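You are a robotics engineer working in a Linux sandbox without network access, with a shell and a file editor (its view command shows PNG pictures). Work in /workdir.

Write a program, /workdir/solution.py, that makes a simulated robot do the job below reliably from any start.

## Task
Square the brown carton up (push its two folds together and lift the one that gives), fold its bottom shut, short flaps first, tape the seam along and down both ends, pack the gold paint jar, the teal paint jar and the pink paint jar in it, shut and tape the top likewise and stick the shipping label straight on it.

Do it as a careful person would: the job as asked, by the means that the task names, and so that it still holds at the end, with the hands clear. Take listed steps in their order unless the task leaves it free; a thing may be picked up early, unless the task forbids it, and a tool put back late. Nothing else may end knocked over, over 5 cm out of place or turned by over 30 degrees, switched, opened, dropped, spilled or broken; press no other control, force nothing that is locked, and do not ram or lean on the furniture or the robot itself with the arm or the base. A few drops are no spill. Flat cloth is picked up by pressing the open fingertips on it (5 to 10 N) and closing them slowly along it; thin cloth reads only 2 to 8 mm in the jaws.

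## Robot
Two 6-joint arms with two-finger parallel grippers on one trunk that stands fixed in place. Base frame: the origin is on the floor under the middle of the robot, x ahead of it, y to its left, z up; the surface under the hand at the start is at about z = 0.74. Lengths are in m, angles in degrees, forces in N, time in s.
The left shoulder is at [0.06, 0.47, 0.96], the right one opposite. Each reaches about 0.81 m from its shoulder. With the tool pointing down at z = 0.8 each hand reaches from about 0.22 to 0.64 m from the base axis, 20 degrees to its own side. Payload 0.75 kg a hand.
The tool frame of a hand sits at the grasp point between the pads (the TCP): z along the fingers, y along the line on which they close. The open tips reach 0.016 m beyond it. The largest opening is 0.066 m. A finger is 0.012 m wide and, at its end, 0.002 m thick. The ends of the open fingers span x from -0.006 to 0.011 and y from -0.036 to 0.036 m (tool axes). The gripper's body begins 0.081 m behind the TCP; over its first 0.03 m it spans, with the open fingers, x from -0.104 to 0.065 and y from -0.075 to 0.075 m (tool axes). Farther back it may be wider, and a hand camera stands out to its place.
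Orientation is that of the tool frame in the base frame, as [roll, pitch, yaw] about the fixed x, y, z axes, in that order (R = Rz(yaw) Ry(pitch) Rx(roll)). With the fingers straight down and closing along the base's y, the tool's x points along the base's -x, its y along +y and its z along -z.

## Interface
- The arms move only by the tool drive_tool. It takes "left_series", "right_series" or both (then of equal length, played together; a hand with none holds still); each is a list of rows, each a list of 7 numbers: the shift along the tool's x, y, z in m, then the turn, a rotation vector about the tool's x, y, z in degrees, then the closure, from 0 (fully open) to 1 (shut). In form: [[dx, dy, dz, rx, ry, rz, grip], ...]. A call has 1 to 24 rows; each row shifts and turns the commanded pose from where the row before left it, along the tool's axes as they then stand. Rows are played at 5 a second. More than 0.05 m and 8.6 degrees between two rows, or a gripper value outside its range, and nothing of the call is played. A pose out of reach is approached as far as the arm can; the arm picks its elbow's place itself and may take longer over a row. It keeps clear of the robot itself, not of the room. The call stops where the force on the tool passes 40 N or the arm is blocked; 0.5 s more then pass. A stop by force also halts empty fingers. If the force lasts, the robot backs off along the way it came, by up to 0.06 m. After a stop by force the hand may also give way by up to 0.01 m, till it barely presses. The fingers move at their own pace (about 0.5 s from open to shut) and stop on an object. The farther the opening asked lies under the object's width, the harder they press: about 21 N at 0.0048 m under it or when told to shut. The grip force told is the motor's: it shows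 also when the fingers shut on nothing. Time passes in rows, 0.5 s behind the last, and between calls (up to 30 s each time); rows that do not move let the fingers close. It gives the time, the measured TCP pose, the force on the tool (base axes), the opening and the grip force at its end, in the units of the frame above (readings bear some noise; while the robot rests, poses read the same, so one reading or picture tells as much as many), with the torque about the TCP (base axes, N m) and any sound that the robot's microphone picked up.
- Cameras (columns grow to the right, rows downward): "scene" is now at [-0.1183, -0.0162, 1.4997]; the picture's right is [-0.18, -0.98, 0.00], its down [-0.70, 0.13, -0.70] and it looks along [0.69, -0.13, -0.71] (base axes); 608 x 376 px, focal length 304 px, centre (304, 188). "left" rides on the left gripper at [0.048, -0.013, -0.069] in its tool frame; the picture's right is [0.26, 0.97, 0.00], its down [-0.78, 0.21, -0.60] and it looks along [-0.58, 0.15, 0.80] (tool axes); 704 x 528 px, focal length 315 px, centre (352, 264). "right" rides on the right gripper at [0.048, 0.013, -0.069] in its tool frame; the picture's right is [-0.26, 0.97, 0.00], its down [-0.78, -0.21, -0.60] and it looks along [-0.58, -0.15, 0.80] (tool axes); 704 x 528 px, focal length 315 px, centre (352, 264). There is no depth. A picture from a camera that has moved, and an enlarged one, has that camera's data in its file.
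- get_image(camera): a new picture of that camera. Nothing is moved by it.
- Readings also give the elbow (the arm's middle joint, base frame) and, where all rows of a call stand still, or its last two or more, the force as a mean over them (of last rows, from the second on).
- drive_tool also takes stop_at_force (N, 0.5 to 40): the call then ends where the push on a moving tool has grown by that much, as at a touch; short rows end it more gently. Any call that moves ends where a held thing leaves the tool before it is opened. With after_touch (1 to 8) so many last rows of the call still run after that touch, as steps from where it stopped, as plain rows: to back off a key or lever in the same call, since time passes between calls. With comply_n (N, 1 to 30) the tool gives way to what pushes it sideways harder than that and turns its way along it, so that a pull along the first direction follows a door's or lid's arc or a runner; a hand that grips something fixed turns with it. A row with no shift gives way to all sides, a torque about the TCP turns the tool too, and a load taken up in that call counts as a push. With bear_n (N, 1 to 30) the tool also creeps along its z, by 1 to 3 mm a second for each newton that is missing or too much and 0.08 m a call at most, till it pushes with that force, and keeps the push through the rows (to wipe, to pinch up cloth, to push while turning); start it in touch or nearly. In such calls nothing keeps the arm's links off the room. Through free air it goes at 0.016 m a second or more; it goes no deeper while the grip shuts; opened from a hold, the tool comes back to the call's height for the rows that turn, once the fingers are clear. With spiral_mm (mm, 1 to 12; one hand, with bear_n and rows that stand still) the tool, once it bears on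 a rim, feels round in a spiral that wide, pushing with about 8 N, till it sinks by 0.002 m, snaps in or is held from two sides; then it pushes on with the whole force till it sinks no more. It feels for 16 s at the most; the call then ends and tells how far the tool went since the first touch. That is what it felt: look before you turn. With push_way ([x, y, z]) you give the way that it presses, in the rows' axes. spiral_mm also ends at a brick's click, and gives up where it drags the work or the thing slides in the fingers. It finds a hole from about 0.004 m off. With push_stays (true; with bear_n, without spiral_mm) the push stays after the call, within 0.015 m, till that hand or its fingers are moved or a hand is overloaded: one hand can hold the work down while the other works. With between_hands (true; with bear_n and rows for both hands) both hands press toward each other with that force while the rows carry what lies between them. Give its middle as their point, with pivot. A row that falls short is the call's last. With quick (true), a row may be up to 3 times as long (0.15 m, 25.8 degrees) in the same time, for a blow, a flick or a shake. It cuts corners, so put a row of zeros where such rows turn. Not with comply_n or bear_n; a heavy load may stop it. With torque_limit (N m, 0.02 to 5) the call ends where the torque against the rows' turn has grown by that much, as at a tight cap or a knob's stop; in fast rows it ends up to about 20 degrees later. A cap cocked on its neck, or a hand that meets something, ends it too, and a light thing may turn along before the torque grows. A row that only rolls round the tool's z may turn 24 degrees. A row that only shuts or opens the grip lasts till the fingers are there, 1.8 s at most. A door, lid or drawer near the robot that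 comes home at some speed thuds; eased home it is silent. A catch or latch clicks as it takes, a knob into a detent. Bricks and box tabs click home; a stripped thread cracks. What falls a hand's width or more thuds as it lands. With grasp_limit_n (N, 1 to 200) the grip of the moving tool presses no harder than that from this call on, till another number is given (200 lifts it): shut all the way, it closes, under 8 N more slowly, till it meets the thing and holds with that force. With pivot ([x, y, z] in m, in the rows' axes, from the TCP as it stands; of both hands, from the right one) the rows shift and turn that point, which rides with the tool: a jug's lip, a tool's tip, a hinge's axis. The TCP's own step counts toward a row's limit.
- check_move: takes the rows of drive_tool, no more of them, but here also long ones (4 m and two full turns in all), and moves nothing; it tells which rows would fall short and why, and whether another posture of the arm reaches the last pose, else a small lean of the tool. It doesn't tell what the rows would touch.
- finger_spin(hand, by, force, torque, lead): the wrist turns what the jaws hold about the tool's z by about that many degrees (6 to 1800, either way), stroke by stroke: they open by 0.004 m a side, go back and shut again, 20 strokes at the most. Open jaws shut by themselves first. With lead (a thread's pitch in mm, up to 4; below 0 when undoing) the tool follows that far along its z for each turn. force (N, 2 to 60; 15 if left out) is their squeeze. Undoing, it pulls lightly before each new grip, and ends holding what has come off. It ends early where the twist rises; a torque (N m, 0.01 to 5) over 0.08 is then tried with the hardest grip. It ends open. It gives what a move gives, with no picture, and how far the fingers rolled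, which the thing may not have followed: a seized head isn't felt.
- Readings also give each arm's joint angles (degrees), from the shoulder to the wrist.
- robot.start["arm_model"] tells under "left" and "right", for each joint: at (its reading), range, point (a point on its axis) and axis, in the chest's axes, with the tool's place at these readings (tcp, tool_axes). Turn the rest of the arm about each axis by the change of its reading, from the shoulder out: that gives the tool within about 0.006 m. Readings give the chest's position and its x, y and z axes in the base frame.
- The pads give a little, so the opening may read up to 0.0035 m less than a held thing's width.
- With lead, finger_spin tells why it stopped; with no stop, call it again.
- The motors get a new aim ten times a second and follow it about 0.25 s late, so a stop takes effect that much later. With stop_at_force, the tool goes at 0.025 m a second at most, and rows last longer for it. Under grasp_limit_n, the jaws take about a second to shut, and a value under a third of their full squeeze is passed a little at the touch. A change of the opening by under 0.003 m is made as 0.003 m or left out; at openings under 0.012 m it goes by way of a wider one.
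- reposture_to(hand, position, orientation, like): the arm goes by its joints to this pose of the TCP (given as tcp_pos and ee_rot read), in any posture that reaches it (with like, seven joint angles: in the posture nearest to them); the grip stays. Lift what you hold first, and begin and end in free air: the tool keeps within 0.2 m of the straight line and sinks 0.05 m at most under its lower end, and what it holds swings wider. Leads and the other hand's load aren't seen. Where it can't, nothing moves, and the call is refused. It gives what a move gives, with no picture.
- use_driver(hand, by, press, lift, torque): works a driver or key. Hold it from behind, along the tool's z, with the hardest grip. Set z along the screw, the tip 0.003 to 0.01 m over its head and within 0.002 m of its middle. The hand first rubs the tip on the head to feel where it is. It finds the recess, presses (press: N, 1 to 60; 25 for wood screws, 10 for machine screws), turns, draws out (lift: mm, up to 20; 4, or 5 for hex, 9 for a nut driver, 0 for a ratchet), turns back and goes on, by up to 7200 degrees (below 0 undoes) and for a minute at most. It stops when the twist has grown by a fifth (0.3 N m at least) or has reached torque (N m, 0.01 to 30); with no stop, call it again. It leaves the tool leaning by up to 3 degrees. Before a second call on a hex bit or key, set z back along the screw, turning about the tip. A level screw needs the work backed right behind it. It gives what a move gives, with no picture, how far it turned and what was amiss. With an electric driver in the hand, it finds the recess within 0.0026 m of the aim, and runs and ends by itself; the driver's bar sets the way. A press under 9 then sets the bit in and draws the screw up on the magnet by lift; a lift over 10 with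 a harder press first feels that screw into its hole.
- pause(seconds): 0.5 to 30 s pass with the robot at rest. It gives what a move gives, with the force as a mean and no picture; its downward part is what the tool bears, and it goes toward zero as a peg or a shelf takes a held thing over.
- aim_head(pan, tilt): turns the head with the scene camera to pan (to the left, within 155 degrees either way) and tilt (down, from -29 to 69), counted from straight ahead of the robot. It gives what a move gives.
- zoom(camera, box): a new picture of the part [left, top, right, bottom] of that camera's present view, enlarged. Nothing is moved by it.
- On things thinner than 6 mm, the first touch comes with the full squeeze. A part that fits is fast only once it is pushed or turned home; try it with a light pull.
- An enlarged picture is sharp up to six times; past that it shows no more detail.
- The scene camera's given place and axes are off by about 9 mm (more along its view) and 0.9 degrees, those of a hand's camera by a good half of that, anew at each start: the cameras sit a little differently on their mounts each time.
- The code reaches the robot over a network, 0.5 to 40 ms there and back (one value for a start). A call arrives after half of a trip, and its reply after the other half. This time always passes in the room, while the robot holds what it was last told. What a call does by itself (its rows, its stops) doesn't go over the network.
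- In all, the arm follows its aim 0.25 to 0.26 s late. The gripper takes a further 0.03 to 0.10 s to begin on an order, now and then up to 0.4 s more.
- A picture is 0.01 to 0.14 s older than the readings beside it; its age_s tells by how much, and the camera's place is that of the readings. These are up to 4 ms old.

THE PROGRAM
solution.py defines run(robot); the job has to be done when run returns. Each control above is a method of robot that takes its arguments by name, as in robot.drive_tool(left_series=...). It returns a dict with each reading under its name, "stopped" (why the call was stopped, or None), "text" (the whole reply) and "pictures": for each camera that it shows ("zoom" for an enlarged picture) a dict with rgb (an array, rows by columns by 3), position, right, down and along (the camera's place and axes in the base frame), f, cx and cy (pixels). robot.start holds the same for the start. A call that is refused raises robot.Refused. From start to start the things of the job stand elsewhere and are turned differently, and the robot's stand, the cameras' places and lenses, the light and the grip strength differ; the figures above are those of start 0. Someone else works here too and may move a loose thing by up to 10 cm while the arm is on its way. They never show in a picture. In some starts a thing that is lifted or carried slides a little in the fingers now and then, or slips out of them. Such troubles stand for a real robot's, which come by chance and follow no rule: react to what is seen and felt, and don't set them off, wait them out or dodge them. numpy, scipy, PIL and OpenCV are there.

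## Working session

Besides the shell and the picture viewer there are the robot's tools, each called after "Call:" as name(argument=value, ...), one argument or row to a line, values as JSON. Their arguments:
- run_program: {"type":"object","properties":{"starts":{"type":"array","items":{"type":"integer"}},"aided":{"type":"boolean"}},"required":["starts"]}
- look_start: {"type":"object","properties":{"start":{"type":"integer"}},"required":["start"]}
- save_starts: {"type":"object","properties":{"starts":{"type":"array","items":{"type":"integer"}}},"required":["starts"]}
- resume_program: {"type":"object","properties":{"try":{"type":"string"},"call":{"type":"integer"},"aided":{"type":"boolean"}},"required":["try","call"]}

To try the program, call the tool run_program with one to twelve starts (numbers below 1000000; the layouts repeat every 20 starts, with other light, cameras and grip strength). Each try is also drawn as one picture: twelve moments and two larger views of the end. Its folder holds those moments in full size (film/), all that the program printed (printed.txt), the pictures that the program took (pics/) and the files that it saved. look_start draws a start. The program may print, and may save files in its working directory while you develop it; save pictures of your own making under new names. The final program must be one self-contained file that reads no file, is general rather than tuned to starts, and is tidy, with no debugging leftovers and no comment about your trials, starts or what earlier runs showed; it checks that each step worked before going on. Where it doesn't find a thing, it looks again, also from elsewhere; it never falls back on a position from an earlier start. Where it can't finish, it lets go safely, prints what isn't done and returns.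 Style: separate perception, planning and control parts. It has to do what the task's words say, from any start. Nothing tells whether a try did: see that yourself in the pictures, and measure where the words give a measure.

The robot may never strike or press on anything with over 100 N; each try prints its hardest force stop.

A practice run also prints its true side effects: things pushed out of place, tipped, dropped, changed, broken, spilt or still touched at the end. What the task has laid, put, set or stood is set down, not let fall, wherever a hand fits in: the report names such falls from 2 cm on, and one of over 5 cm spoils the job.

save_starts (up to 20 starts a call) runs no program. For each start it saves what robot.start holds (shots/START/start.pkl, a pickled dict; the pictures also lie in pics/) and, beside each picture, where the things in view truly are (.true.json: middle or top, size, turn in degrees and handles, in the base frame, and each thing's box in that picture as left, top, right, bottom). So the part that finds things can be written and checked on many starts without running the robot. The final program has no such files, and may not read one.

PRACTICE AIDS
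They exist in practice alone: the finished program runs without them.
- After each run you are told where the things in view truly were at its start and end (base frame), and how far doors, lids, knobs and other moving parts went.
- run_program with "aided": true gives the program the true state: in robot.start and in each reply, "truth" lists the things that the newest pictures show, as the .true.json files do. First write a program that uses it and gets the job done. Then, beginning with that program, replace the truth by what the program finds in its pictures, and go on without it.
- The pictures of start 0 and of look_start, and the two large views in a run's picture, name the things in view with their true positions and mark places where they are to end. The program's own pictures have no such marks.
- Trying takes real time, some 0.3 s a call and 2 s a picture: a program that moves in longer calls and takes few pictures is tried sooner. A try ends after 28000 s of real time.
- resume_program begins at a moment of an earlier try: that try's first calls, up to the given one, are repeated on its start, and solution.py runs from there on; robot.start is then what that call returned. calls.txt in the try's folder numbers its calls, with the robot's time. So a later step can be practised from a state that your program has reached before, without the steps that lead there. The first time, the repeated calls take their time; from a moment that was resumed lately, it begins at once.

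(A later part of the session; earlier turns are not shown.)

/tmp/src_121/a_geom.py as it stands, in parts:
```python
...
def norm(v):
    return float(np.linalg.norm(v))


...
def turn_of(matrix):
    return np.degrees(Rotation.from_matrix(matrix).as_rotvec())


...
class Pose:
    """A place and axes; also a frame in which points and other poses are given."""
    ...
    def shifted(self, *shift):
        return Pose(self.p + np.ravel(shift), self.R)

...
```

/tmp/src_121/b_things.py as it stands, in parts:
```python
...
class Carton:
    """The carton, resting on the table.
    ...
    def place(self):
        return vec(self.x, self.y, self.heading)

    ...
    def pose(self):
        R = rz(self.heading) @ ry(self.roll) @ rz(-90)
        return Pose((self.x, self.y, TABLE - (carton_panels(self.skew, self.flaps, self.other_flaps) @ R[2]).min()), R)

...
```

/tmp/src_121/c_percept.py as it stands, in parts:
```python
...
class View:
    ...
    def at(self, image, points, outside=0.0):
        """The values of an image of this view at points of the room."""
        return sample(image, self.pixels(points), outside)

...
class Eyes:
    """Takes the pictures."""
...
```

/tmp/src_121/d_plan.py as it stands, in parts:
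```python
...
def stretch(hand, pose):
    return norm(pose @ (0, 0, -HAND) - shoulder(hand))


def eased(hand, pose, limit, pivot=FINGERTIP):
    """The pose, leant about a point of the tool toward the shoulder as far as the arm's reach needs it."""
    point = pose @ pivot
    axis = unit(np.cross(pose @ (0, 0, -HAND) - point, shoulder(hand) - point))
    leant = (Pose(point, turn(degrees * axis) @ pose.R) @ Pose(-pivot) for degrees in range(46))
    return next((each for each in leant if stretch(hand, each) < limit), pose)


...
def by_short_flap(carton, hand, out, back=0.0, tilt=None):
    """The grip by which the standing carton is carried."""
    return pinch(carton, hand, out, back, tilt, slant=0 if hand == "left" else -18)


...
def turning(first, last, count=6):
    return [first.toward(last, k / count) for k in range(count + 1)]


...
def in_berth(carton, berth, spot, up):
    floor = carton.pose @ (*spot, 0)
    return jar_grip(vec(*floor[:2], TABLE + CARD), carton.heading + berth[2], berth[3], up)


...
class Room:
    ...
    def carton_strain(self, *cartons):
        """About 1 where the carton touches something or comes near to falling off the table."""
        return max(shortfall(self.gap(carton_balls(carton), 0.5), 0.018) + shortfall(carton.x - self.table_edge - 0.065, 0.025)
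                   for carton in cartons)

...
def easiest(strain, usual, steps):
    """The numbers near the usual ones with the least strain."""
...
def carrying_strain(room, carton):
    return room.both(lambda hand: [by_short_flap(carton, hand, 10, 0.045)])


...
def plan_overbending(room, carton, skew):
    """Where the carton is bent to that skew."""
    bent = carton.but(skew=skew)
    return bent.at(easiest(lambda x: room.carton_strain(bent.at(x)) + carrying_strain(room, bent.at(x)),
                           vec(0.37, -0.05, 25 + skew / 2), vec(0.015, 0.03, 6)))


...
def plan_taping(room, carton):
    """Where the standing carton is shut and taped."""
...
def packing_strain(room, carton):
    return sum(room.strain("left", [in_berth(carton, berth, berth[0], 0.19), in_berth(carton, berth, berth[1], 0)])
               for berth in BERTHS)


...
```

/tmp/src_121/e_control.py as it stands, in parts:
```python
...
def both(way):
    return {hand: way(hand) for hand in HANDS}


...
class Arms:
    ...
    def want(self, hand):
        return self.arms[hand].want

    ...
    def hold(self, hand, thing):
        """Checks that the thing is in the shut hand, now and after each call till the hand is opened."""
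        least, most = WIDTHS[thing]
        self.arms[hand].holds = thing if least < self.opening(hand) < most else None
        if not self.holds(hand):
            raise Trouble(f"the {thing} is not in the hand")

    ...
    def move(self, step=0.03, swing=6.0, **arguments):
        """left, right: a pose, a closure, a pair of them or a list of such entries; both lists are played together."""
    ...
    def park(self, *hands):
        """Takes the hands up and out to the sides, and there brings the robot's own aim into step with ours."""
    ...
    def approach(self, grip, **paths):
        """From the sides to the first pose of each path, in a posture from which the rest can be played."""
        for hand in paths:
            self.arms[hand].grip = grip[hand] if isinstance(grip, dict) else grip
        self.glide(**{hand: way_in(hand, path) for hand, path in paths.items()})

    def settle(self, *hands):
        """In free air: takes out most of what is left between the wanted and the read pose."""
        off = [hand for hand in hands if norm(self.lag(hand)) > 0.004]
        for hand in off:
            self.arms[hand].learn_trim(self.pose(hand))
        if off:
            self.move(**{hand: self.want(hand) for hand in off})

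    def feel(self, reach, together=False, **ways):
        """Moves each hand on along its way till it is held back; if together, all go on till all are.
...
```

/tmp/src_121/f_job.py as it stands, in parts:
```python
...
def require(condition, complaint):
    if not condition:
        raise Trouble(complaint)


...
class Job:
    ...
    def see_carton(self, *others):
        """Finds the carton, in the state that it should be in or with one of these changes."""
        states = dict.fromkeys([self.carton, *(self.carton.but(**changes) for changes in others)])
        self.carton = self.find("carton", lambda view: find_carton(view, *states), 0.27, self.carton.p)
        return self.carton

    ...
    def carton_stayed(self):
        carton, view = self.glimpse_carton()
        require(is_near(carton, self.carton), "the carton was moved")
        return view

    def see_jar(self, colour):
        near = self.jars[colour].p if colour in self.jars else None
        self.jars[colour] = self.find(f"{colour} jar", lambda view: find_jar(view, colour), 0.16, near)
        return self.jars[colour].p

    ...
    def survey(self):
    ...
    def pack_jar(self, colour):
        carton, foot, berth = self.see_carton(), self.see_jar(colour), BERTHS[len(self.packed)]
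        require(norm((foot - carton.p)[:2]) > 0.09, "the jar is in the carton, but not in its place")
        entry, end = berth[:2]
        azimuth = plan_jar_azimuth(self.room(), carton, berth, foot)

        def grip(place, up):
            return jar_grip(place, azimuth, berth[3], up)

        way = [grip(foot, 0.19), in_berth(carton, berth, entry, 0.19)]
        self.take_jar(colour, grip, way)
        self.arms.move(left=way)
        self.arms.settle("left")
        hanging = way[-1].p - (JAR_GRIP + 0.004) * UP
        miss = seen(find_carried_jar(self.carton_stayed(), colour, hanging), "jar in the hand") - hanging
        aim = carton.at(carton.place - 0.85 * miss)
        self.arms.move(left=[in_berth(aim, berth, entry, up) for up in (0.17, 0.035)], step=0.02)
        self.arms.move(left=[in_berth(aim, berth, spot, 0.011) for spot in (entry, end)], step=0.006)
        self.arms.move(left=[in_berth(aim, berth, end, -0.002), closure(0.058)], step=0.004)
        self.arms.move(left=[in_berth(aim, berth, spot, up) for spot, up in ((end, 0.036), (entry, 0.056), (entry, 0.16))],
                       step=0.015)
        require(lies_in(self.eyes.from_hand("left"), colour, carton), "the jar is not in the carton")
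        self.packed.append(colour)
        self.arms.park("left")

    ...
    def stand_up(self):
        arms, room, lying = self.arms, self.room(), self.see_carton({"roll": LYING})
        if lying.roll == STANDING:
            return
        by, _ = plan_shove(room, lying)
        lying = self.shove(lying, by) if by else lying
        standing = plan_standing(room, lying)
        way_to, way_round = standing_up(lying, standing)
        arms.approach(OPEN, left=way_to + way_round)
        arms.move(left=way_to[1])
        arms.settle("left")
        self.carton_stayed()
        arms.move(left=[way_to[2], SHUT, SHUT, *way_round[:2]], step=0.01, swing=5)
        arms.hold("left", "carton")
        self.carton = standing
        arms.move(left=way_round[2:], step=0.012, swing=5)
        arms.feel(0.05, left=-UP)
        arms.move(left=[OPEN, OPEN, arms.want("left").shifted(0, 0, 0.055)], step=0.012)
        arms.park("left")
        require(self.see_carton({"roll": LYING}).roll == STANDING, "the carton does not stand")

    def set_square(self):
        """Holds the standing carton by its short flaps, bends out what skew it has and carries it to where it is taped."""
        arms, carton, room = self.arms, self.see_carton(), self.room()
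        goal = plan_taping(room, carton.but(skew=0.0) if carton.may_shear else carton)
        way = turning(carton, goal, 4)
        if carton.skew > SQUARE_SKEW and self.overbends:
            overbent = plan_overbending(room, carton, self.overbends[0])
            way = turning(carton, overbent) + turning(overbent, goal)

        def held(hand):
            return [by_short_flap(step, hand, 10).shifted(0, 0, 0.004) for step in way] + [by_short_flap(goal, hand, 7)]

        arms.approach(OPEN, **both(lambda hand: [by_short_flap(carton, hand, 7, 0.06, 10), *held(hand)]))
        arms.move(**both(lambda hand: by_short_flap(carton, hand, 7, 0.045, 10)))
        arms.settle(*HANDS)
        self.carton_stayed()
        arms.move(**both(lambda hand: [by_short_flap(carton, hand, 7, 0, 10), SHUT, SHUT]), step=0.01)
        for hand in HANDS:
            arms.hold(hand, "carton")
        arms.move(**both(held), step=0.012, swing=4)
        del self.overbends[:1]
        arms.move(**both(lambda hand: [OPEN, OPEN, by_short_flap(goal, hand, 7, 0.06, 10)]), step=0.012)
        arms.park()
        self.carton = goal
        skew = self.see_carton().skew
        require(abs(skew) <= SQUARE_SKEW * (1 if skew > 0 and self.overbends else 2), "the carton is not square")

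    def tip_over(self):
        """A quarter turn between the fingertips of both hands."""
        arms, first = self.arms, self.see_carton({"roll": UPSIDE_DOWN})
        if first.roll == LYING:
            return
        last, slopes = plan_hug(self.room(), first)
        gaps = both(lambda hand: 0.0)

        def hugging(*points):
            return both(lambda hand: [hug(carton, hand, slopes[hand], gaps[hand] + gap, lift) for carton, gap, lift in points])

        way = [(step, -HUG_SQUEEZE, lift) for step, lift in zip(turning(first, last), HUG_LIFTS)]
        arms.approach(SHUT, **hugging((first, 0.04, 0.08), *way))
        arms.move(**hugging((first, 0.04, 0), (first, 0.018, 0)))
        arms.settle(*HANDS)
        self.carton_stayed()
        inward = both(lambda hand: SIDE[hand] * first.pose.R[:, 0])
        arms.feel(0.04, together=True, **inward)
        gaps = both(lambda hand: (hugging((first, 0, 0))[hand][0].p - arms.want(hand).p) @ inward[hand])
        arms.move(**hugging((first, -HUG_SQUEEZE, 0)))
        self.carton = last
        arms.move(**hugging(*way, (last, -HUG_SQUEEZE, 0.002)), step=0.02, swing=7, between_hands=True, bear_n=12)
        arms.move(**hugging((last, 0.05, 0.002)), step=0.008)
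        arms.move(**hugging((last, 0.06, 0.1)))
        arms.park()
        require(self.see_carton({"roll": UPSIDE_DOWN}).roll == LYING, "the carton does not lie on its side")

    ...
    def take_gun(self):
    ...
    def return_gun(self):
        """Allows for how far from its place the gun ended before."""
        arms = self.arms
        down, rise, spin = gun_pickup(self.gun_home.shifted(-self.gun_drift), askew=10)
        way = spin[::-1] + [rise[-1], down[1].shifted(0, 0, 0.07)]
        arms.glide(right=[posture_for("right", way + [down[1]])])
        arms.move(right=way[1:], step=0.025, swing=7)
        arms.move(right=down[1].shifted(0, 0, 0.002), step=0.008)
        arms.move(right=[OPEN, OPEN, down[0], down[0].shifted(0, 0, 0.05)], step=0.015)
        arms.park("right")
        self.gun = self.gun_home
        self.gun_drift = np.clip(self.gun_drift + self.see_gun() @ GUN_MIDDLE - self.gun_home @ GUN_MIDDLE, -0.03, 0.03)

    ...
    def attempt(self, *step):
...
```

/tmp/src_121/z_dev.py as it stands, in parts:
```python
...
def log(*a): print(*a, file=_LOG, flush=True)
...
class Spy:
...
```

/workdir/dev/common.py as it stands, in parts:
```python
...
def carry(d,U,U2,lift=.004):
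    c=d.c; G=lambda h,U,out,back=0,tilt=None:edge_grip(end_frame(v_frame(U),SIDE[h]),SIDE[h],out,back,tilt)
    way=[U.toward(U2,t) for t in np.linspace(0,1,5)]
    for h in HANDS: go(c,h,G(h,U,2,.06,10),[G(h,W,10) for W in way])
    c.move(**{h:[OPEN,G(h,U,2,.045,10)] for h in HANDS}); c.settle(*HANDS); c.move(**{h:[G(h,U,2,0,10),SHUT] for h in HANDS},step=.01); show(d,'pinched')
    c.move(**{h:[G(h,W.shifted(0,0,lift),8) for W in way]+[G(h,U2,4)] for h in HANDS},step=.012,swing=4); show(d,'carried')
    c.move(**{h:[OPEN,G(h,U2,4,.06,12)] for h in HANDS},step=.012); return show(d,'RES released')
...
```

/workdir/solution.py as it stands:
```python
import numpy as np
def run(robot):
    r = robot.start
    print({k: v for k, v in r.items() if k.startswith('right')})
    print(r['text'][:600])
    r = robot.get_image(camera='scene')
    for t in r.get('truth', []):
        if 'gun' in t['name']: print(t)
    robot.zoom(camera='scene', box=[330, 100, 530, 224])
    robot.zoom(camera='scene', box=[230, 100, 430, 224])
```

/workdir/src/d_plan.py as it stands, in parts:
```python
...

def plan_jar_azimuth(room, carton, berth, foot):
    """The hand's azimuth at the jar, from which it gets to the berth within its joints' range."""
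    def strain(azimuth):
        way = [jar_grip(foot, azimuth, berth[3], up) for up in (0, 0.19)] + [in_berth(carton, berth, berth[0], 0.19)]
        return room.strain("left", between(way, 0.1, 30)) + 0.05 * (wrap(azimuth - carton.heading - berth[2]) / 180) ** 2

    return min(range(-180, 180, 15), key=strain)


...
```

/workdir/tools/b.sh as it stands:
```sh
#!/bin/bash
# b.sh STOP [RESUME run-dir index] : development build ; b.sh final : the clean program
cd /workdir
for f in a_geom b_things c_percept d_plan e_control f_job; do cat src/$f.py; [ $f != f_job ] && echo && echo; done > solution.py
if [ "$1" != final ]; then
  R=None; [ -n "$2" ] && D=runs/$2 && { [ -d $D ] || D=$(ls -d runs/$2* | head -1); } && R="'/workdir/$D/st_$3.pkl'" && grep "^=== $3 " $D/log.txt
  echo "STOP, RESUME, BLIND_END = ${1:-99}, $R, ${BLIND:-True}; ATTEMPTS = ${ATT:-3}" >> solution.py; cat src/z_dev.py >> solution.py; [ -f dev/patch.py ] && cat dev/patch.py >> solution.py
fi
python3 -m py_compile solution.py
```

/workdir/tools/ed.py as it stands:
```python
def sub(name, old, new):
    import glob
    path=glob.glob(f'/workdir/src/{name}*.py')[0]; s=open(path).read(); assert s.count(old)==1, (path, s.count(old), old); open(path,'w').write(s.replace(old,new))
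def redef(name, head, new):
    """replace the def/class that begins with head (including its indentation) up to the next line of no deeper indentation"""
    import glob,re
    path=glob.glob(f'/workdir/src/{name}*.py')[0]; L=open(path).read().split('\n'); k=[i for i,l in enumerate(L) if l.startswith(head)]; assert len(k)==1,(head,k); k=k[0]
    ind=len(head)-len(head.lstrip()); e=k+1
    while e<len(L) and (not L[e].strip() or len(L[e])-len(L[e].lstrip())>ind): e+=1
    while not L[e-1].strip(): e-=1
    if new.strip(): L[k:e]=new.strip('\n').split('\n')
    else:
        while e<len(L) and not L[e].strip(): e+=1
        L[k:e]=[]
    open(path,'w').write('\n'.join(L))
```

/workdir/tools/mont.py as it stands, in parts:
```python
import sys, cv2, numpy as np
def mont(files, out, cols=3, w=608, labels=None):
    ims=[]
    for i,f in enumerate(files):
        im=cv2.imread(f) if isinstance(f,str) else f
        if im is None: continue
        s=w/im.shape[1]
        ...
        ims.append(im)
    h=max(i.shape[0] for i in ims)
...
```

```bash
cd /workdir; cat > /tmp/e.py <<'E'
exec(open('tools/ed.py').read())
sub('f_', '''        arms.move(right=down[1].shifted(0, 0, 0.002), step=0.008)
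''', '''        arms.move(right=down[1].shifted(0, 0, 0.018), step=0.008)
        arms.feel(0.045, right=-UP)
''')
sub('f_', '''        """Allows for how far from its place the gun ended before."""''', '''        """Allows for how far from its place the gun ended before, and feels for the table as the gun may have slid."""''')
sub('f_', '''self.room(), self.see_carton({"roll": LYING})
        if lying.roll''', '''self.room(), self.see_carton({"roll": LYING}, {"roll": STANDING})
        if lying.roll''')
sub('f_', '''        """A quarter turn between the fingertips of both hands."""
        arms, first = self.arms, self.see_carton({"roll": UPSIDE_DOWN})
        if first.roll == LYING:
''', '''        """A quarter turn between the fingertips of both hands; the carton may roll on to its bottom by itself."""
        arms, rolls = self.arms, ({"roll": UPSIDE_DOWN}, {"roll": STANDING})
        first = self.see_carton(*rolls)
        if first.roll != UPSIDE_DOWN:
''')
sub('f_', '''require(self.see_carton({"roll": UPSIDE_DOWN}).roll == LYING, "the carton does not lie on its side")''', '''require(self.see_carton(*rolls).roll != UPSIDE_DOWN, "the carton is still upside down")''')
s = open('src/f_job.py').read()
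a, b = s.index('    def set_square(self):'), s.index('    def tip_over(self):')
s = s[:a] + '''    def carry(self, way):
        """Holds the standing carton by its short flaps and takes it through these places and skews."""
        arms, first, last = self.arms, way[0], way[-1]

        def grip(carton, hand, *point):
            return eased(hand, by_short_flap(carton, hand, *point), 0.59)

        def held(hand):
            return [grip(step, hand, 10).shifted(0, 0, 0.004) for step in way] + [grip(last, hand, 7)]

        arms.approach(OPEN, **both(lambda hand: [grip(first, hand, 7, 0.06, 10), *held(hand)]))
        arms.move(**both(lambda hand: grip(first, hand, 7, 0.045, 10)))
        arms.settle(*HANDS)
        self.carton_stayed()
        arms.move(**both(lambda hand: [grip(first, hand, 7, 0, 10), SHUT, SHUT]), step=0.01)
        for hand in HANDS:
            arms.hold(hand, "carton")
        arms.move(**both(held), step=0.012, swing=4)
        arms.move(**both(lambda hand: [OPEN, OPEN, grip(last, hand, 7, 0.06, 10)]), step=0.012)
        arms.park()
        self.carton = last

    def set_square(self):
        """Bends out what skew the standing carton has and carries it to where it is taped."""
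        carton, room = self.see_carton(), self.room()
        goal = plan_taping(room, carton.but(skew=0.0) if carton.may_shear else carton)
        way = turning(carton, goal, 4)
        if carton.skew > SQUARE_SKEW and self.overbends:
            overbent = plan_overbending(room, carton, self.overbends[0])
            way = turning(carton, overbent) + turning(overbent, goal)
        self.carry(way)
        del self.overbends[:1]
        skew = self.see_carton().skew
        require(abs(skew) <= SQUARE_SKEW * (1 if skew > 0 and self.overbends else 2), "the carton is not square")

''' + s[b:]
open('src/f_job.py', 'w').write(s)
sub('f_', '''        carton, foot, berth = self.see_carton(), self.see_jar(colour), BERTHS[len(self.packed)]
''', '''        berth = BERTHS[len(self.packed)]
        if not in_reach(self.see_carton(), berth):
            self.carry(turning(self.carton, plan_packing(self.room(), self.carton), 4))
            require(in_reach(self.see_carton(), berth), "the carton is out of reach")
        carton, foot = self.carton, self.see_jar(colour)
''')
sub('d_', '''def plan_jar_azimuth(''', '''def in_reach(carton, berth):
    return stretch("left", in_berth(carton, berth, berth[0], 0.19)) < 0.605


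def plan_packing(room, carton):
    """Where a carton that stands out of the packing hand's reach is carried."""
    def strain(x):
        return room.carton_strain(carton.at(x)) + carrying_strain(room, carton.at(x)) + packing_strain(room, carton.at(x))

    return carton.at(easiest(strain, vec(0.37, 0.03, 10), vec(0.015, 0.03, 6)))


def plan_jar_azimuth(''')
E
python3 /tmp/e.py; tools/b.sh final; cat > /tmp/t.py <<'E'
import re, glob
exec(open('solution.py').read())
for f in sorted(glob.glob('runs/11[127]_start*/log.txt')):
    t = open(f).read()
    m = re.search(r'=== 11 .*?>> saw carton \[(-?\d+) (-?\d+)\] h(-?[\d.]+)', t, re.S)
    if not m: continue
    c = Carton(int(m[1])/1000, int(m[2])/1000, float(m[3]), other_flaps=FLAPS_SHUT)
    s = [stretch('left', in_berth(c, b, b[0], .19)) for b in BERTHS]
    out = [f[5:-8], c.place.round(3), np.round(s, 3)]
    for k in (6, 14):
        m = re.search(rf'=== {k} .*?>> saw carton \[(-?\d+) (-?\d+)\] h(-?[\d.]+) roll\S+ sk(-?[\d.]+).*?plan_taping C\[(-?\d+) (-?\d+)\]h(-?\d+)', t, re.S)
        if m:
            cs = [Carton(int(m[1])/1000, int(m[2])/1000, float(m[3]), skew=float(m[4])), Carton(int(m[5])/1000, int(m[6])/1000, float(m[7]))]
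            out.append(round(max(stretch(h, by_short_flap(c, h, 7, b, 10)) for c in cs for h in HANDS for b in (0, .06)), 3))
    print(*out)
for p in ((.5, -.04, 8), (.53, -.05, 10), (.53, -.08, 3)):
    c = Carton(*p, other_flaps=FLAPS_SHUT)
    print(p, [round(stretch('left', in_berth(c, b, b[0], .19)), 3) for b in BERTHS], [(round(stretch(h, by_short_flap(c, h, 7, b, 10)), 3), round(norm(turn_of(eased(h, by_short_flap(c, h, 7, b, 10), .59).R @ by_short_flap(c, h, 7, b, 10).R.T)))) for h in HANDS for b in (0, .06)])
E
python3 /tmp/t.py; grep -n "^class Eyes" -A75 src/c_percept.py | head -110
```

```text
111_start100 [  0.294   0.058 -18.3  ] [0.515 0.536 0.561] 0.559 0.574
111_start112 [ 0.366  0.082 10.   ] [0.537 0.551 0.577] 0.559 0.572
111_start116 [ 0.358  0.074 12.6  ] [0.54  0.551 0.578] 0.559 0.573
111_start117 [0.362 0.079 8.5  ] [0.537 0.551 0.577] 0.559 0.573
111_start118 [ 0.382  0.102 13.   ] [0.533 0.546 0.573] 0.56 0.569
111_start65 [ 0.338  0.07  10.   ] [0.532 0.544 0.57 ] 0.559 0.572
111_start66 [0.325 0.034 1.7  ] [0.552 0.566 0.592] 0.559 0.573
111_start82 [0.32  0.063 7.   ] [0.528 0.54  0.567] 0.559 0.572
111_start83 [ 0.371  0.083 10.   ] [0.539 0.553 0.58 ] 0.559 0.574
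111_start84 [ 0.333  0.054 27.6  ] [0.546 0.549 0.574] 0.558 0.577
111_start94 [ 0.374  0.075 16.   ] [0.548 0.559 0.586] 0.559 0.57
111_start99 [ 0.316  0.041 -1.4  ] [0.541 0.557 0.583] 0.559 0.572
112_start100 [  0.293   0.059 -16.8  ] [0.514 0.535 0.56 ] 0.559 0.574
112_start112 [ 0.366  0.082 10.   ] [0.537 0.551 0.577] 0.559 0.572
112_start117 [0.362 0.078 8.5  ] [0.538 0.552 0.578] 0.559 0.573
112_start121 [ 0.343  0.07  10.   ] [0.534 0.546 0.573] 0.559 0.573
112_start123 [ 0.365  0.082 10.6  ] [0.537 0.55  0.577] 0.559 0.574
112_start127 [ 0.336  0.03  13.8  ] [0.563 0.572 0.598] 0.559 0.573
112_start66 [0.333 0.034 4.6  ] [0.556 0.569 0.596] 0.559 0.573
112_start73 [ 0.392  0.09  17.5  ] [0.548 0.559 0.586] 0.56 0.573
112_start83 [0.376 0.091 8.5  ] [0.536 0.551 0.577] 0.559 0.578
112_start89 [0.349 0.088 5.9  ] [0.523 0.538 0.564] 0.559 0.575
112_start99 [ 0.314  0.04  -2.   ] [0.541 0.557 0.583] 0.559 0.573
117_start123 [ 0.366  0.085 10.   ] [0.535 0.549 0.575] 0.559 0.578
117_start142 [0.322 0.068 9.2  ] [0.525 0.537 0.563] 0.559 0.572
117_start144 [ 0.323  0.044 22.   ] [0.548 0.552 0.578] 0.558 0.573
117_start147 [0.341 0.041 7.9  ] [0.555 0.567 0.594] 0.559 0.573
117_start148 [ 0.365  0.084 10.8  ] [0.536 0.549 0.575] 0.559 0.573
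117_start151 [0.369 0.094 9.2  ] [0.53  0.545 0.571] 0.559 0.573
117_start154 [ 0.373  0.076 16.8  ] [0.547 0.558 0.584] 0.559 0.575
117_start155 [0.343 0.04  1.2  ] [0.555 0.571 0.597] 0.559 0.573
117_start159 [ 0.323  0.04  -2.6  ] [0.545 0.561 0.587] 0.559 0.573
117_start160 [0.281 0.042 0.2  ] [0.526 0.539 0.566] 0.559 0.573
117_start66 [0.324 0.033 2.9  ] [0.552 0.566 0.592] 0.559 0.573
(0.5, -0.04, 8) [0.703, 0.719, 0.746] [(0.566, 0), (0.575, 0), (0.503, 0), (0.5, 0)]
(0.53, -0.05, 10) [0.729, 0.745, 0.772] [(0.592, 1), (0.599, 3), (0.527, 0), (0.523, 0)]
(0.53, -0.08, 3) [0.749, 0.768, 0.794] [(0.623, 9), (0.631, 11), (0.498, 0), (0.495, 0)]
386:class Eyes:
387-    """Takes the pictures."""
388-
389-    HEAD, NECK = vec(-0.207, 0, 1.49), 0.083
390-    SECTORS = ((0, 52), (-30, 52), (30, 52))
391-
392-    def __init__(self, robot):
393-        self.robot, self.mount, self.grey, self.last = robot, Pose((0, 0, 0)), 128.0, None
394-        self.hand_greys = {hand: table_grey(View(robot.start["pictures"][hand])) for hand in HANDS}
395-
396-    def picture(self, camera):
397-        return self.robot.get_image(camera=camera)["pictures"][camera]
398-
399-    def wide(self, pan, tilt):
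400-        self.robot.aim_head(pan=pan, tilt=tilt)
401-        self.last = View(self.picture("scene"), self.mount, self.grey)
402-        return self.last
403-
404-    def calibrate(self):
405-        self.mount = mount_from([self.wide(pan, 66).picture for pan in (-130, -70, 70, 130)])
406-        self.grey = table_grey(self.wide(*self.SECTORS[0]))
407-        return View(self.last.picture, self.mount, self.grey)
408-
409-    def close_up(self, point, radius):
410-        """An enlarged view of what lies within the radius of the point."""
411-        way = point - self.HEAD
412-        out = norm(way[:2]) - self.NECK
413-        self.robot.aim_head(pan=float(atan(way[1], way[0])), tilt=float(min(69, atan(-way[2], out))))
414-        middle = self.last.size / 2
415-        half = middle * min(1, radius * self.last.focal / np.hypot(out, way[2]) / middle[1])
416-        box = [int(round(edge)) for edge in (*(middle - half), *(middle + half))]
417-        return View(self.robot.zoom(camera="scene", box=box)["pictures"]["zoom"], self.mount, self.grey)
418-
419-    def from_hand(self, hand):
420-        return View(self.picture(hand), grey=self.hand_greys[hand])
421-
422-    def past_open_fingers(self, tool):
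423-        """The left hand's view, true to its fingers."""
424-        view = self.from_hand("left")
425-        first = View(self.robot.start["pictures"]["left"], grey=view.grey)
426-        return View(view.picture, hand_mount_from(view, first, tool), view.grey)
427-
428-    def find(self, finder, radius, near=None):
429-        """What the finder makes of a close look: near a point first, then wherever a wide look shows the thing."""
430-        found = None if near is None else finder(self.close_up(near, radius))
431-        if found is not None and norm((found.p - near)[:2]) < radius / 3:
432-            return found
433-        for sector in self.SECTORS:
434-            found = found or finder(self.wide(*sector))
435-            if found is not None and (found := finder(self.close_up(found.p, radius))) is not None:
436-                return found
437-        return None
```

```bash
cd /workdir; cat > /tmp/e.py <<'E'
exec(open('tools/ed.py').read())
sub('d_', '0.19)) < 0.605', '0.19)) < 0.615')
sub('f_', '''down[1].shifted(0, 0, 0.018), step=0.008)
        arms.feel(0.045''', '''down[1].shifted(0, 0, 0.024), step=0.008)
        arms.feel(0.05''')
E
python3 /tmp/e.py
cat > dev/patch.py <<'E'
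def run(robot):
    Eyes.__init__ = lambda *a: None
    spy = Spy(robot); job = spy.job = Job(spy); _SPY[:] = [spy]; t0 = time.time()
    vars(job.eyes).update(robot=spy, mount=Pose((0, 0, 0)), grey=128., last=None, hand_greys=dict(left=128., right=128.))
    global print
    print = lambda *a, **k: __builtins__['print'](*a, **k) if k else (log('>> SAYS', *a), sys.stdout.write(' '.join(map(str, a)) + '\n'))
    arms = job.arms
    try:
        job.carton = Carton(0.42, -0.03, 5.0, LYING, 0.0, FLAPS_OPEN, FLAPS_SHUT)
        for h in HANDS: arms.arms[h].grip = SHUT
        arms.move(**both(lambda h: arms.pose(h).shifted(0, SIDE[h] * .05, 0)), step=0.008)
        arms.move(**both(lambda h: arms.want(h).shifted(0, SIDE[h] * .01, .1)))
        arms.park()
        job.survey(); job.overbends = []
        pic = spy.get_image(camera='left')
        arms.move(left=[OPEN, OPEN]); arms.arms['left'].parked = True
        spy.start = dict(robot.start, pictures=spy.get_image(camera='left')['pictures'])
        steps = job.steps()
        for index in (9, 10, 11):
            log(f'=== {index} {steps[index][0]} real {time.time() - t0:.0f}')
            if not job.attempt(*steps[index]): log('=== GAVE UP'); break
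        job.take_gun(); job.return_gun()
    except Exception: log('=== CRASH', traceback.format_exc()); sys.stdout.write(traceback.format_exc()[-600:])
E
ATT=2 BLIND=False tools/b.sh 99
```

```text
(no output)
```

Call:
resume_program(
  try="121_start171",
  call=478,
  aided=true,
)

```text
start 171: the program ran to its end; ended at 1022 s after 98 calls; force stops 0; side effects: none; picture: runs/124_start171/film.png
truly, at the start (base frame, m): brown carton middle [0.478, -0.075, 0.742], turned -90.0 degrees; gold paint jar middle [0.506, 0.213, 0.772], turned 55.0 degrees; brown carton inside top [0.436, -0.075, 0.818], turned -90.0 degrees; teal paint jar middle [0.361, 0.187, 0.772], turned 16.0 degrees; pink paint jar middle [0.463, 0.09, 0.772], turned -39.0 degrees; shipping label middle [0.62, 0.18, 0.815], turned -90.0 degrees; brown carton left bottom flap middle [0.396, -0.04, 0.748], turned to 0.0 degrees (shut 90.0, open 0.0); brown carton front bottom flap middle [0.392, -0.075, 0.742], turned to 0.0 degrees (shut 90.0, open 0.0); brown carton back bottom flap middle [0.392, -0.225, 0.751], turned to 0.0 degrees (shut 90.0, open 0.0); brown carton left wall middle [0.478, -0.04, 0.748], turned to 2.0 degrees (shut 90.0, open 0.0); brown carton back wall middle [0.478, -0.225, 0.751], turned to 178.0 degrees (shut 90.0, open 0.0); brown carton left top flap middle [0.56, -0.04, 0.748], turned to 0.0 degrees (shut 90.0, open 0.0); brown carton front top flap middle [0.564, -0.075, 0.742], turned to 0.0 degrees (shut 90.0, open 0.0); purple t-shirt middle [0.449, 0.403, 0.761], its own corners (two of the hem, then the upper outer ends) [[0.406, 0.395, 0.745], [0.392, 0.422, 0.742], [0.435, 0.358, 0.741], [0.392, 0.477, 0.741]], the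 middle of its top edge [0.488, 0.392, 0.746], 27% lying open; brown carton back top flap middle [0.564, -0.225, 0.751], turned to 0.0 degrees (shut 90.0, open 0.0); label feeder middle [0.646, 0.18, 0.777], turned -90.0 degrees
truly, at the end (base frame, m): brown carton middle [0.461, 0.112, 0.79], turned -78.0 degrees; gold paint jar middle [0.435, 0.113, 0.776], turned 69.0 degrees; pink paint jar middle [0.447, 0.6, 0.772], turned 24.0 degrees; shipping label middle [0.62, 0.18, 0.815], turned -90.0 degrees
truly, parts that move: brown carton left bottom flap turns from 90 (shut) to 0 (open) degrees: 0 at the start, 0 to 97.2 on the way, 96.2 at the end; brown carton front bottom flap turns from 90 (shut) to 0 (open) degrees: 0 at the start, 0 to 90.2 on the way, 90.2 at the end; brown carton back bottom flap turns from 90 (shut) to 0 (open) degrees: 0 at the start, 0 to 90.5 on the way, 90.4 at the end; brown carton left wall turns from 90 (shut) to 0 (open) degrees: 2 at the start, 2 to 92.3 on the way, 92.3 at the end; brown carton back wall turns from 90 (shut) to 0 (open) degrees: 178 at the start, 87.7 to 178 on the way, 87.7 at the end; brown carton left top flap turns from 90 (shut) to 0 (open) degrees: 0 at the start, -6.3 to 0 on the way, -1.4 at the end; brown carton front top flap turns from 90 (shut) to 0 (open) degrees: 0 at the start, 0 to 1.3 on the way, 0.8 at the end; brown carton back top flap turns from 90 (shut) to 0 (open) degrees: 0 at the start, 0 to 1.1 on the way, 1.1 at the end
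```

```bash
cd /workdir; d=$(ls -d runs/124_*); grep -A200 "^=== 9" $d/log.txt | cut -c1-190 | head -110
```

```text
=== 9 tip the carton on its side real 35
#29 find:1611 zoom scene
>> saw carton [462 -18] h10.2 roll0 sk0.0 fl0 ERR [0 3 1] h1.2 sk-2.3
=== 10 stand the carton on its bottom real 38
#31 find:1611 zoom scene
>> saw carton [462 -18] h9.5 roll0 sk0.0 fl0 ERR [0 3 1] h0.5 sk-2.3
=== 11 pack the gold jar real 40
#33 find:1611 zoom scene
>> saw carton [462 -18] h9.5 roll0 sk0.0 fl0 ERR [0 3 1] h0.5 sk-2.3
>> plan_packing C[381 98]h10 strain 0.00 (0s)
#34 carry:1869 |l p[316 638 1216] e[-1 1 0] F[-1 0 0] w65.4 |r p[324 -800 1393] e[2 1 0] F[-2 0 -3] w65.7  
#35 carry:1869 |l p[495 254 1091] e[-3 2 -2] F[-12 6 -6] w65.4 |r p[527 -290 1092] e[2 -4 -1] F[-13 -4 -6] w65.7 || C[462 -21 790] hrt[9 0 0] sk2 rbf=96 
#36 carry:1869 |l p[441 109 953] e[0 1 3] F[13 -10 2] w65.4 |r p[471 -145 947] e[0 1 -1] F[2 2 4] w65.7 || C[462 -21 790] hrt[9 0 0] sk2 bbf=90 fbf=90 lbf=96 rbf=96 
#37 carry:1870 |l p[440 107 932] e[-2 2 -3] F[-2 3 2] w65.4 |r p[474 -141 932] e[-1 1 -1] F[1 0 4] w65.7  
#39 glimpse_carton:1627 zoom scene
#40 carry:1873 |l p[442 97 891] e[-1 -1 0] F[4 -3 8] w3.1 |r p[487 -132 892] e[-1 1 0] F[-9 -8 0] w3.1 || C[462 -16 790] hrt[9 0 0] sk2 bbf=90 fbf=90 lbf=96 ltf=-6 rbf=96 rtf=-7 
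#41 carry:1876 |l p[360 212 891] e[-1 -3 1] F[-8 5 -1] w2.8 |r p[407 -16 891] e[-1 2 0] F[-8 -11 -2] w2.5 || C[380 98 791] hrt[10 0 0] sk2 bbf=90 lbf=96 ltf=-6 rbf=96 rtf=-8 
#42 carry:1877 |l p[359 223 951] e[0 -1 1] F[0 0 -7] w66.0 |r p[389 -29 947] e[-3 1 -1] F[5 9 -2] w66.0 || C[383 100 790] hrt[12 0 0] sk2 bbf=90 lbf=96 rbf=96 
#43 carry:1878 |l p[361 649 1207] e[-2 -3 1] F[3 1 -1] w66.0 |r p[372 -690 1220] e[1 2 -2] F[7 -5 9] w66.0 ||  
#44 carry:1878 |l p[318 694 1226] e[-1 -1 -3] F[1 -1 -5] w66.0 |r p[296 -732 1235] e[1 1 -1] F[6 -6 8] w66.0  
#48 find:1611 zoom scene
>> saw carton [383 100] h10.8 roll0 sk0.0 fl0 ERR [0 1 1] h-1.2 sk-2.3
#50 find:1611 zoom scene
>> saw gold [345 557] ERR [-1 -2] tilt 0
>> plan_jar_azimuth 45 strain 0.00 (0s)
#51 take_jar:1673 |l p[349 556 900] e[4 -1 -1] F[1 0 4] w66.0  
#52 take_jar:1674 |l p[346 556 840] e[0 -1 -1] F[2 0 5] w66.0  
#53 take_jar:1676 get_image left
#54 take_jar:1679 |l p[350 559 800] e[1 1 -1] F[-1 -1 7] w45.0  
#55 pack_jar:1719 |l p[416 111 991] e[-2 -1 -4] F[-9 12 -6] w45.0 || C[384 100 790] hrt[12 0 0] sk2 bbf=90 rbf=96 gold[-11 35 174]t1
#56 pack_jar:1719 |l p[417 107 991] e[-2 -1 -3] F[-10 12 -6] w45.0  gold[-6 34 174]t1
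#58 glimpse_carton:1627 zoom scene
#59 pack_jar:1724 |l p[417 102 838] e[-2 -1 -2] F[3 -3 3] w45.0 || C[383 100 790] hrt[12 0 0] sk2 bbf=90 fbf=90 lbf=96 rbf=96 gold[-2 34 21]t1
#60 pack_jar:1725 |l p[434 107 813] e[-1 0 -2] F[-9 10 0] w45.0 || C[383 99 790] hrt[12 0 0] sk2 bbf=90 fbf=90 lbf=96 rbf=96 gold[-3 51 -3]t1
#61 pack_jar:1726 |l p[436 109 799] e[1 1 -3] F[0 -1 3] w58.0 || C[385 99 790] hrt[12 0 0] sk2 bbf=90 fbf=90 lbf=96 rbf=96 gold[-3 51 -14]t0
#62 pack_jar:1727 |l p[419 103 966] e[0 1 2] F[-1 2 -6] w58.0 || C[385 99 790] hrt[12 0 0] sk2 fbf=90 lbf=96 rbf=96 gold[-3 51 -14]t0
#63 pack_jar:1729 get_image left
>> lies_in True
#64 pack_jar:1731 |l p[244 719 1214] e[-2 -2 1] F[5 6 7] w58.0 ||  
#67 find:1611 zoom scene
>> saw gun [664 -490] 6
#68 hover_over_gun:1975 |r p[476 -564 1124] e[0 0 2] F[0 0 4] w66.0  
#69 hover_over_gun:1975 |r p[466 -478 866] e[0 1 -2] F[1 -1 4] w66.0  
#70 hover_over_gun:1976 |r p[466 -478 818] e[-1 1 0] F[-1 0 2] w66.0  
#72 hover_over_gun:1978 zoom scene
>> filled vivid 0.97
#73 take_gun:1987 |r p[467 -478 765] e[1 1 2] F[-5 1 6] w66.0  
#74 take_gun:1989 |r p[470 -479 765] e[4 0 2] F[-3 0 5] w22.3  
#75 take_gun:1991 |r p[465 -479 870] e[-2 0 -5] F[0 0 -11] w21.7  
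#76 take_gun:1992 |r p[468 -479 1072] e[2 0 -6] F[14 1 2] w21.7  
#77 take_gun:1992 |r p[468 -480 1072] e[1 -1 -5] F[16 0 1] w21.7  
#78 return_gun:1999 |r p[466 -481 1072] e[0 -2 -5] F[3 -1 -6] w21.7  
#79 return_gun:2000 |r p[465 -479 889] e[-1 0 -3] F[2 0 1] w21.7  
#80 return_gun:2000 |r p[463 -479 830] e[-3 0 -3] F[-2 -1 0] w21.7  
#81 return_gun:2001 |r p[464 -477 787] e[-2 1 0] F[-1 2 3] w21.7  
#82 return_gun:2002 |r p[464 -477 784] e[-2 1 0] F[-1 1 3] w21.7  
#83 return_gun:2002 |r p[463 -478 781] e[-3 1 -1] F[-4 2 4] w21.7  
#84 return_gun:2002 |r p[464 -479 779] e[-2 -1 -1] F[-1 0 1] w21.7  
#85 return_gun:2002 |r p[464 -479 777] e[-2 0 -1] F[-4 0 3] w21.7  
#86 return_gun:2002 |r p[464 -478 774] e[-2 0 -2] F[-6 0 3] w21.7  
#87 return_gun:2002 |r p[464 -478 773] e[-2 1 -1] F[-5 1 4] w21.7  
#88 return_gun:2002 |r p[464 -478 770] e[-2 0 -1] F[-8 0 5] w21.7  
#89 return_gun:2002 |r p[464 -478 769] e[-1 1 -1] F[-7 1 5] w21.7  
#90 return_gun:2002 |r p[466 -478 767] e[1 1 0] F[-8 0 4] w21.7  
#91 return_gun:2002 |r p[467 -478 766] e[2 1 1] F[-7 0 7] w21.7  
#92 return_gun:2002 |r p[468 -478 766] e[3 1 3] F[-10 0 10] w21.7  
#93 return_gun:2002 |r p[470 -478 765] e[4 1 5] F[-9 1 13] w21.7  
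#94 return_gun:2003 |r p[467 -477 878] e[1 2 0] F[0 1 -6] w66.0  
#95 return_gun:2004 |r p[370 -742 1328] e[-2 0 3] F[1 0 -6] w66.0  
#98 find:1611 zoom scene
>> saw gun [664 -490] 6
```

```bash
cd /workdir; : > dev/patch.py; tools/b.sh final; python3 tools/mont.py /tmp/ends.png 4 480 $(for s in 161 162 163 164 165 166 167 169 170 172; do ls runs/121_start$s/pics/*.png | tail -1; done); python3 - <<'E'
import ast, re
src = open('solution.py').read()
t = ast.parse(src)
names = [n.name for n in ast.walk(t) if isinstance(n, (ast.FunctionDef, ast.ClassDef))]
names += [x.id for n in t.body if isinstance(n, ast.Assign) for tg in n.targets for x in ast.walk(tg) if isinstance(x, ast.Name)]
names += [(a.asname or a.name) for n in t.body if isinstance(n, (ast.Import, ast.ImportFrom)) for a in n.names]
print('unused:', [n for n in names if len(re.findall(rf'\b{n}\b', src)) < 2 and not n.startswith('__')])
print('longest line', max(map(len, src.splitlines())))
E
grep -n "print(\|open(\|truth\|pickle" solution.py; head -30 solution.py
```

```text
unused: []
longest line 140
2215:            print(f"Trying to {name}: {trouble}.")
2232:    print("Not done: " + ", ".join(name for name, *_ in steps) + "." if steps else "The carton is packed, taped and labelled.")
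import re
from contextlib import suppress
from dataclasses import dataclass, replace
from functools import cached_property, lru_cache, partial

import cv2
import numpy as np
from scipy import ndimage, optimize
from scipy.spatial.transform import Rotation

# =====================================================================================================
# Geometry
# =====================================================================================================

UP = np.array([0.0, 0.0, 1.0])


def vec(*parts):
    return np.array(parts, float)


def sin(degrees):
    return np.sin(np.radians(degrees))


def cos(degrees):
    return np.cos(np.radians(degrees))


def atan(y, x):
```

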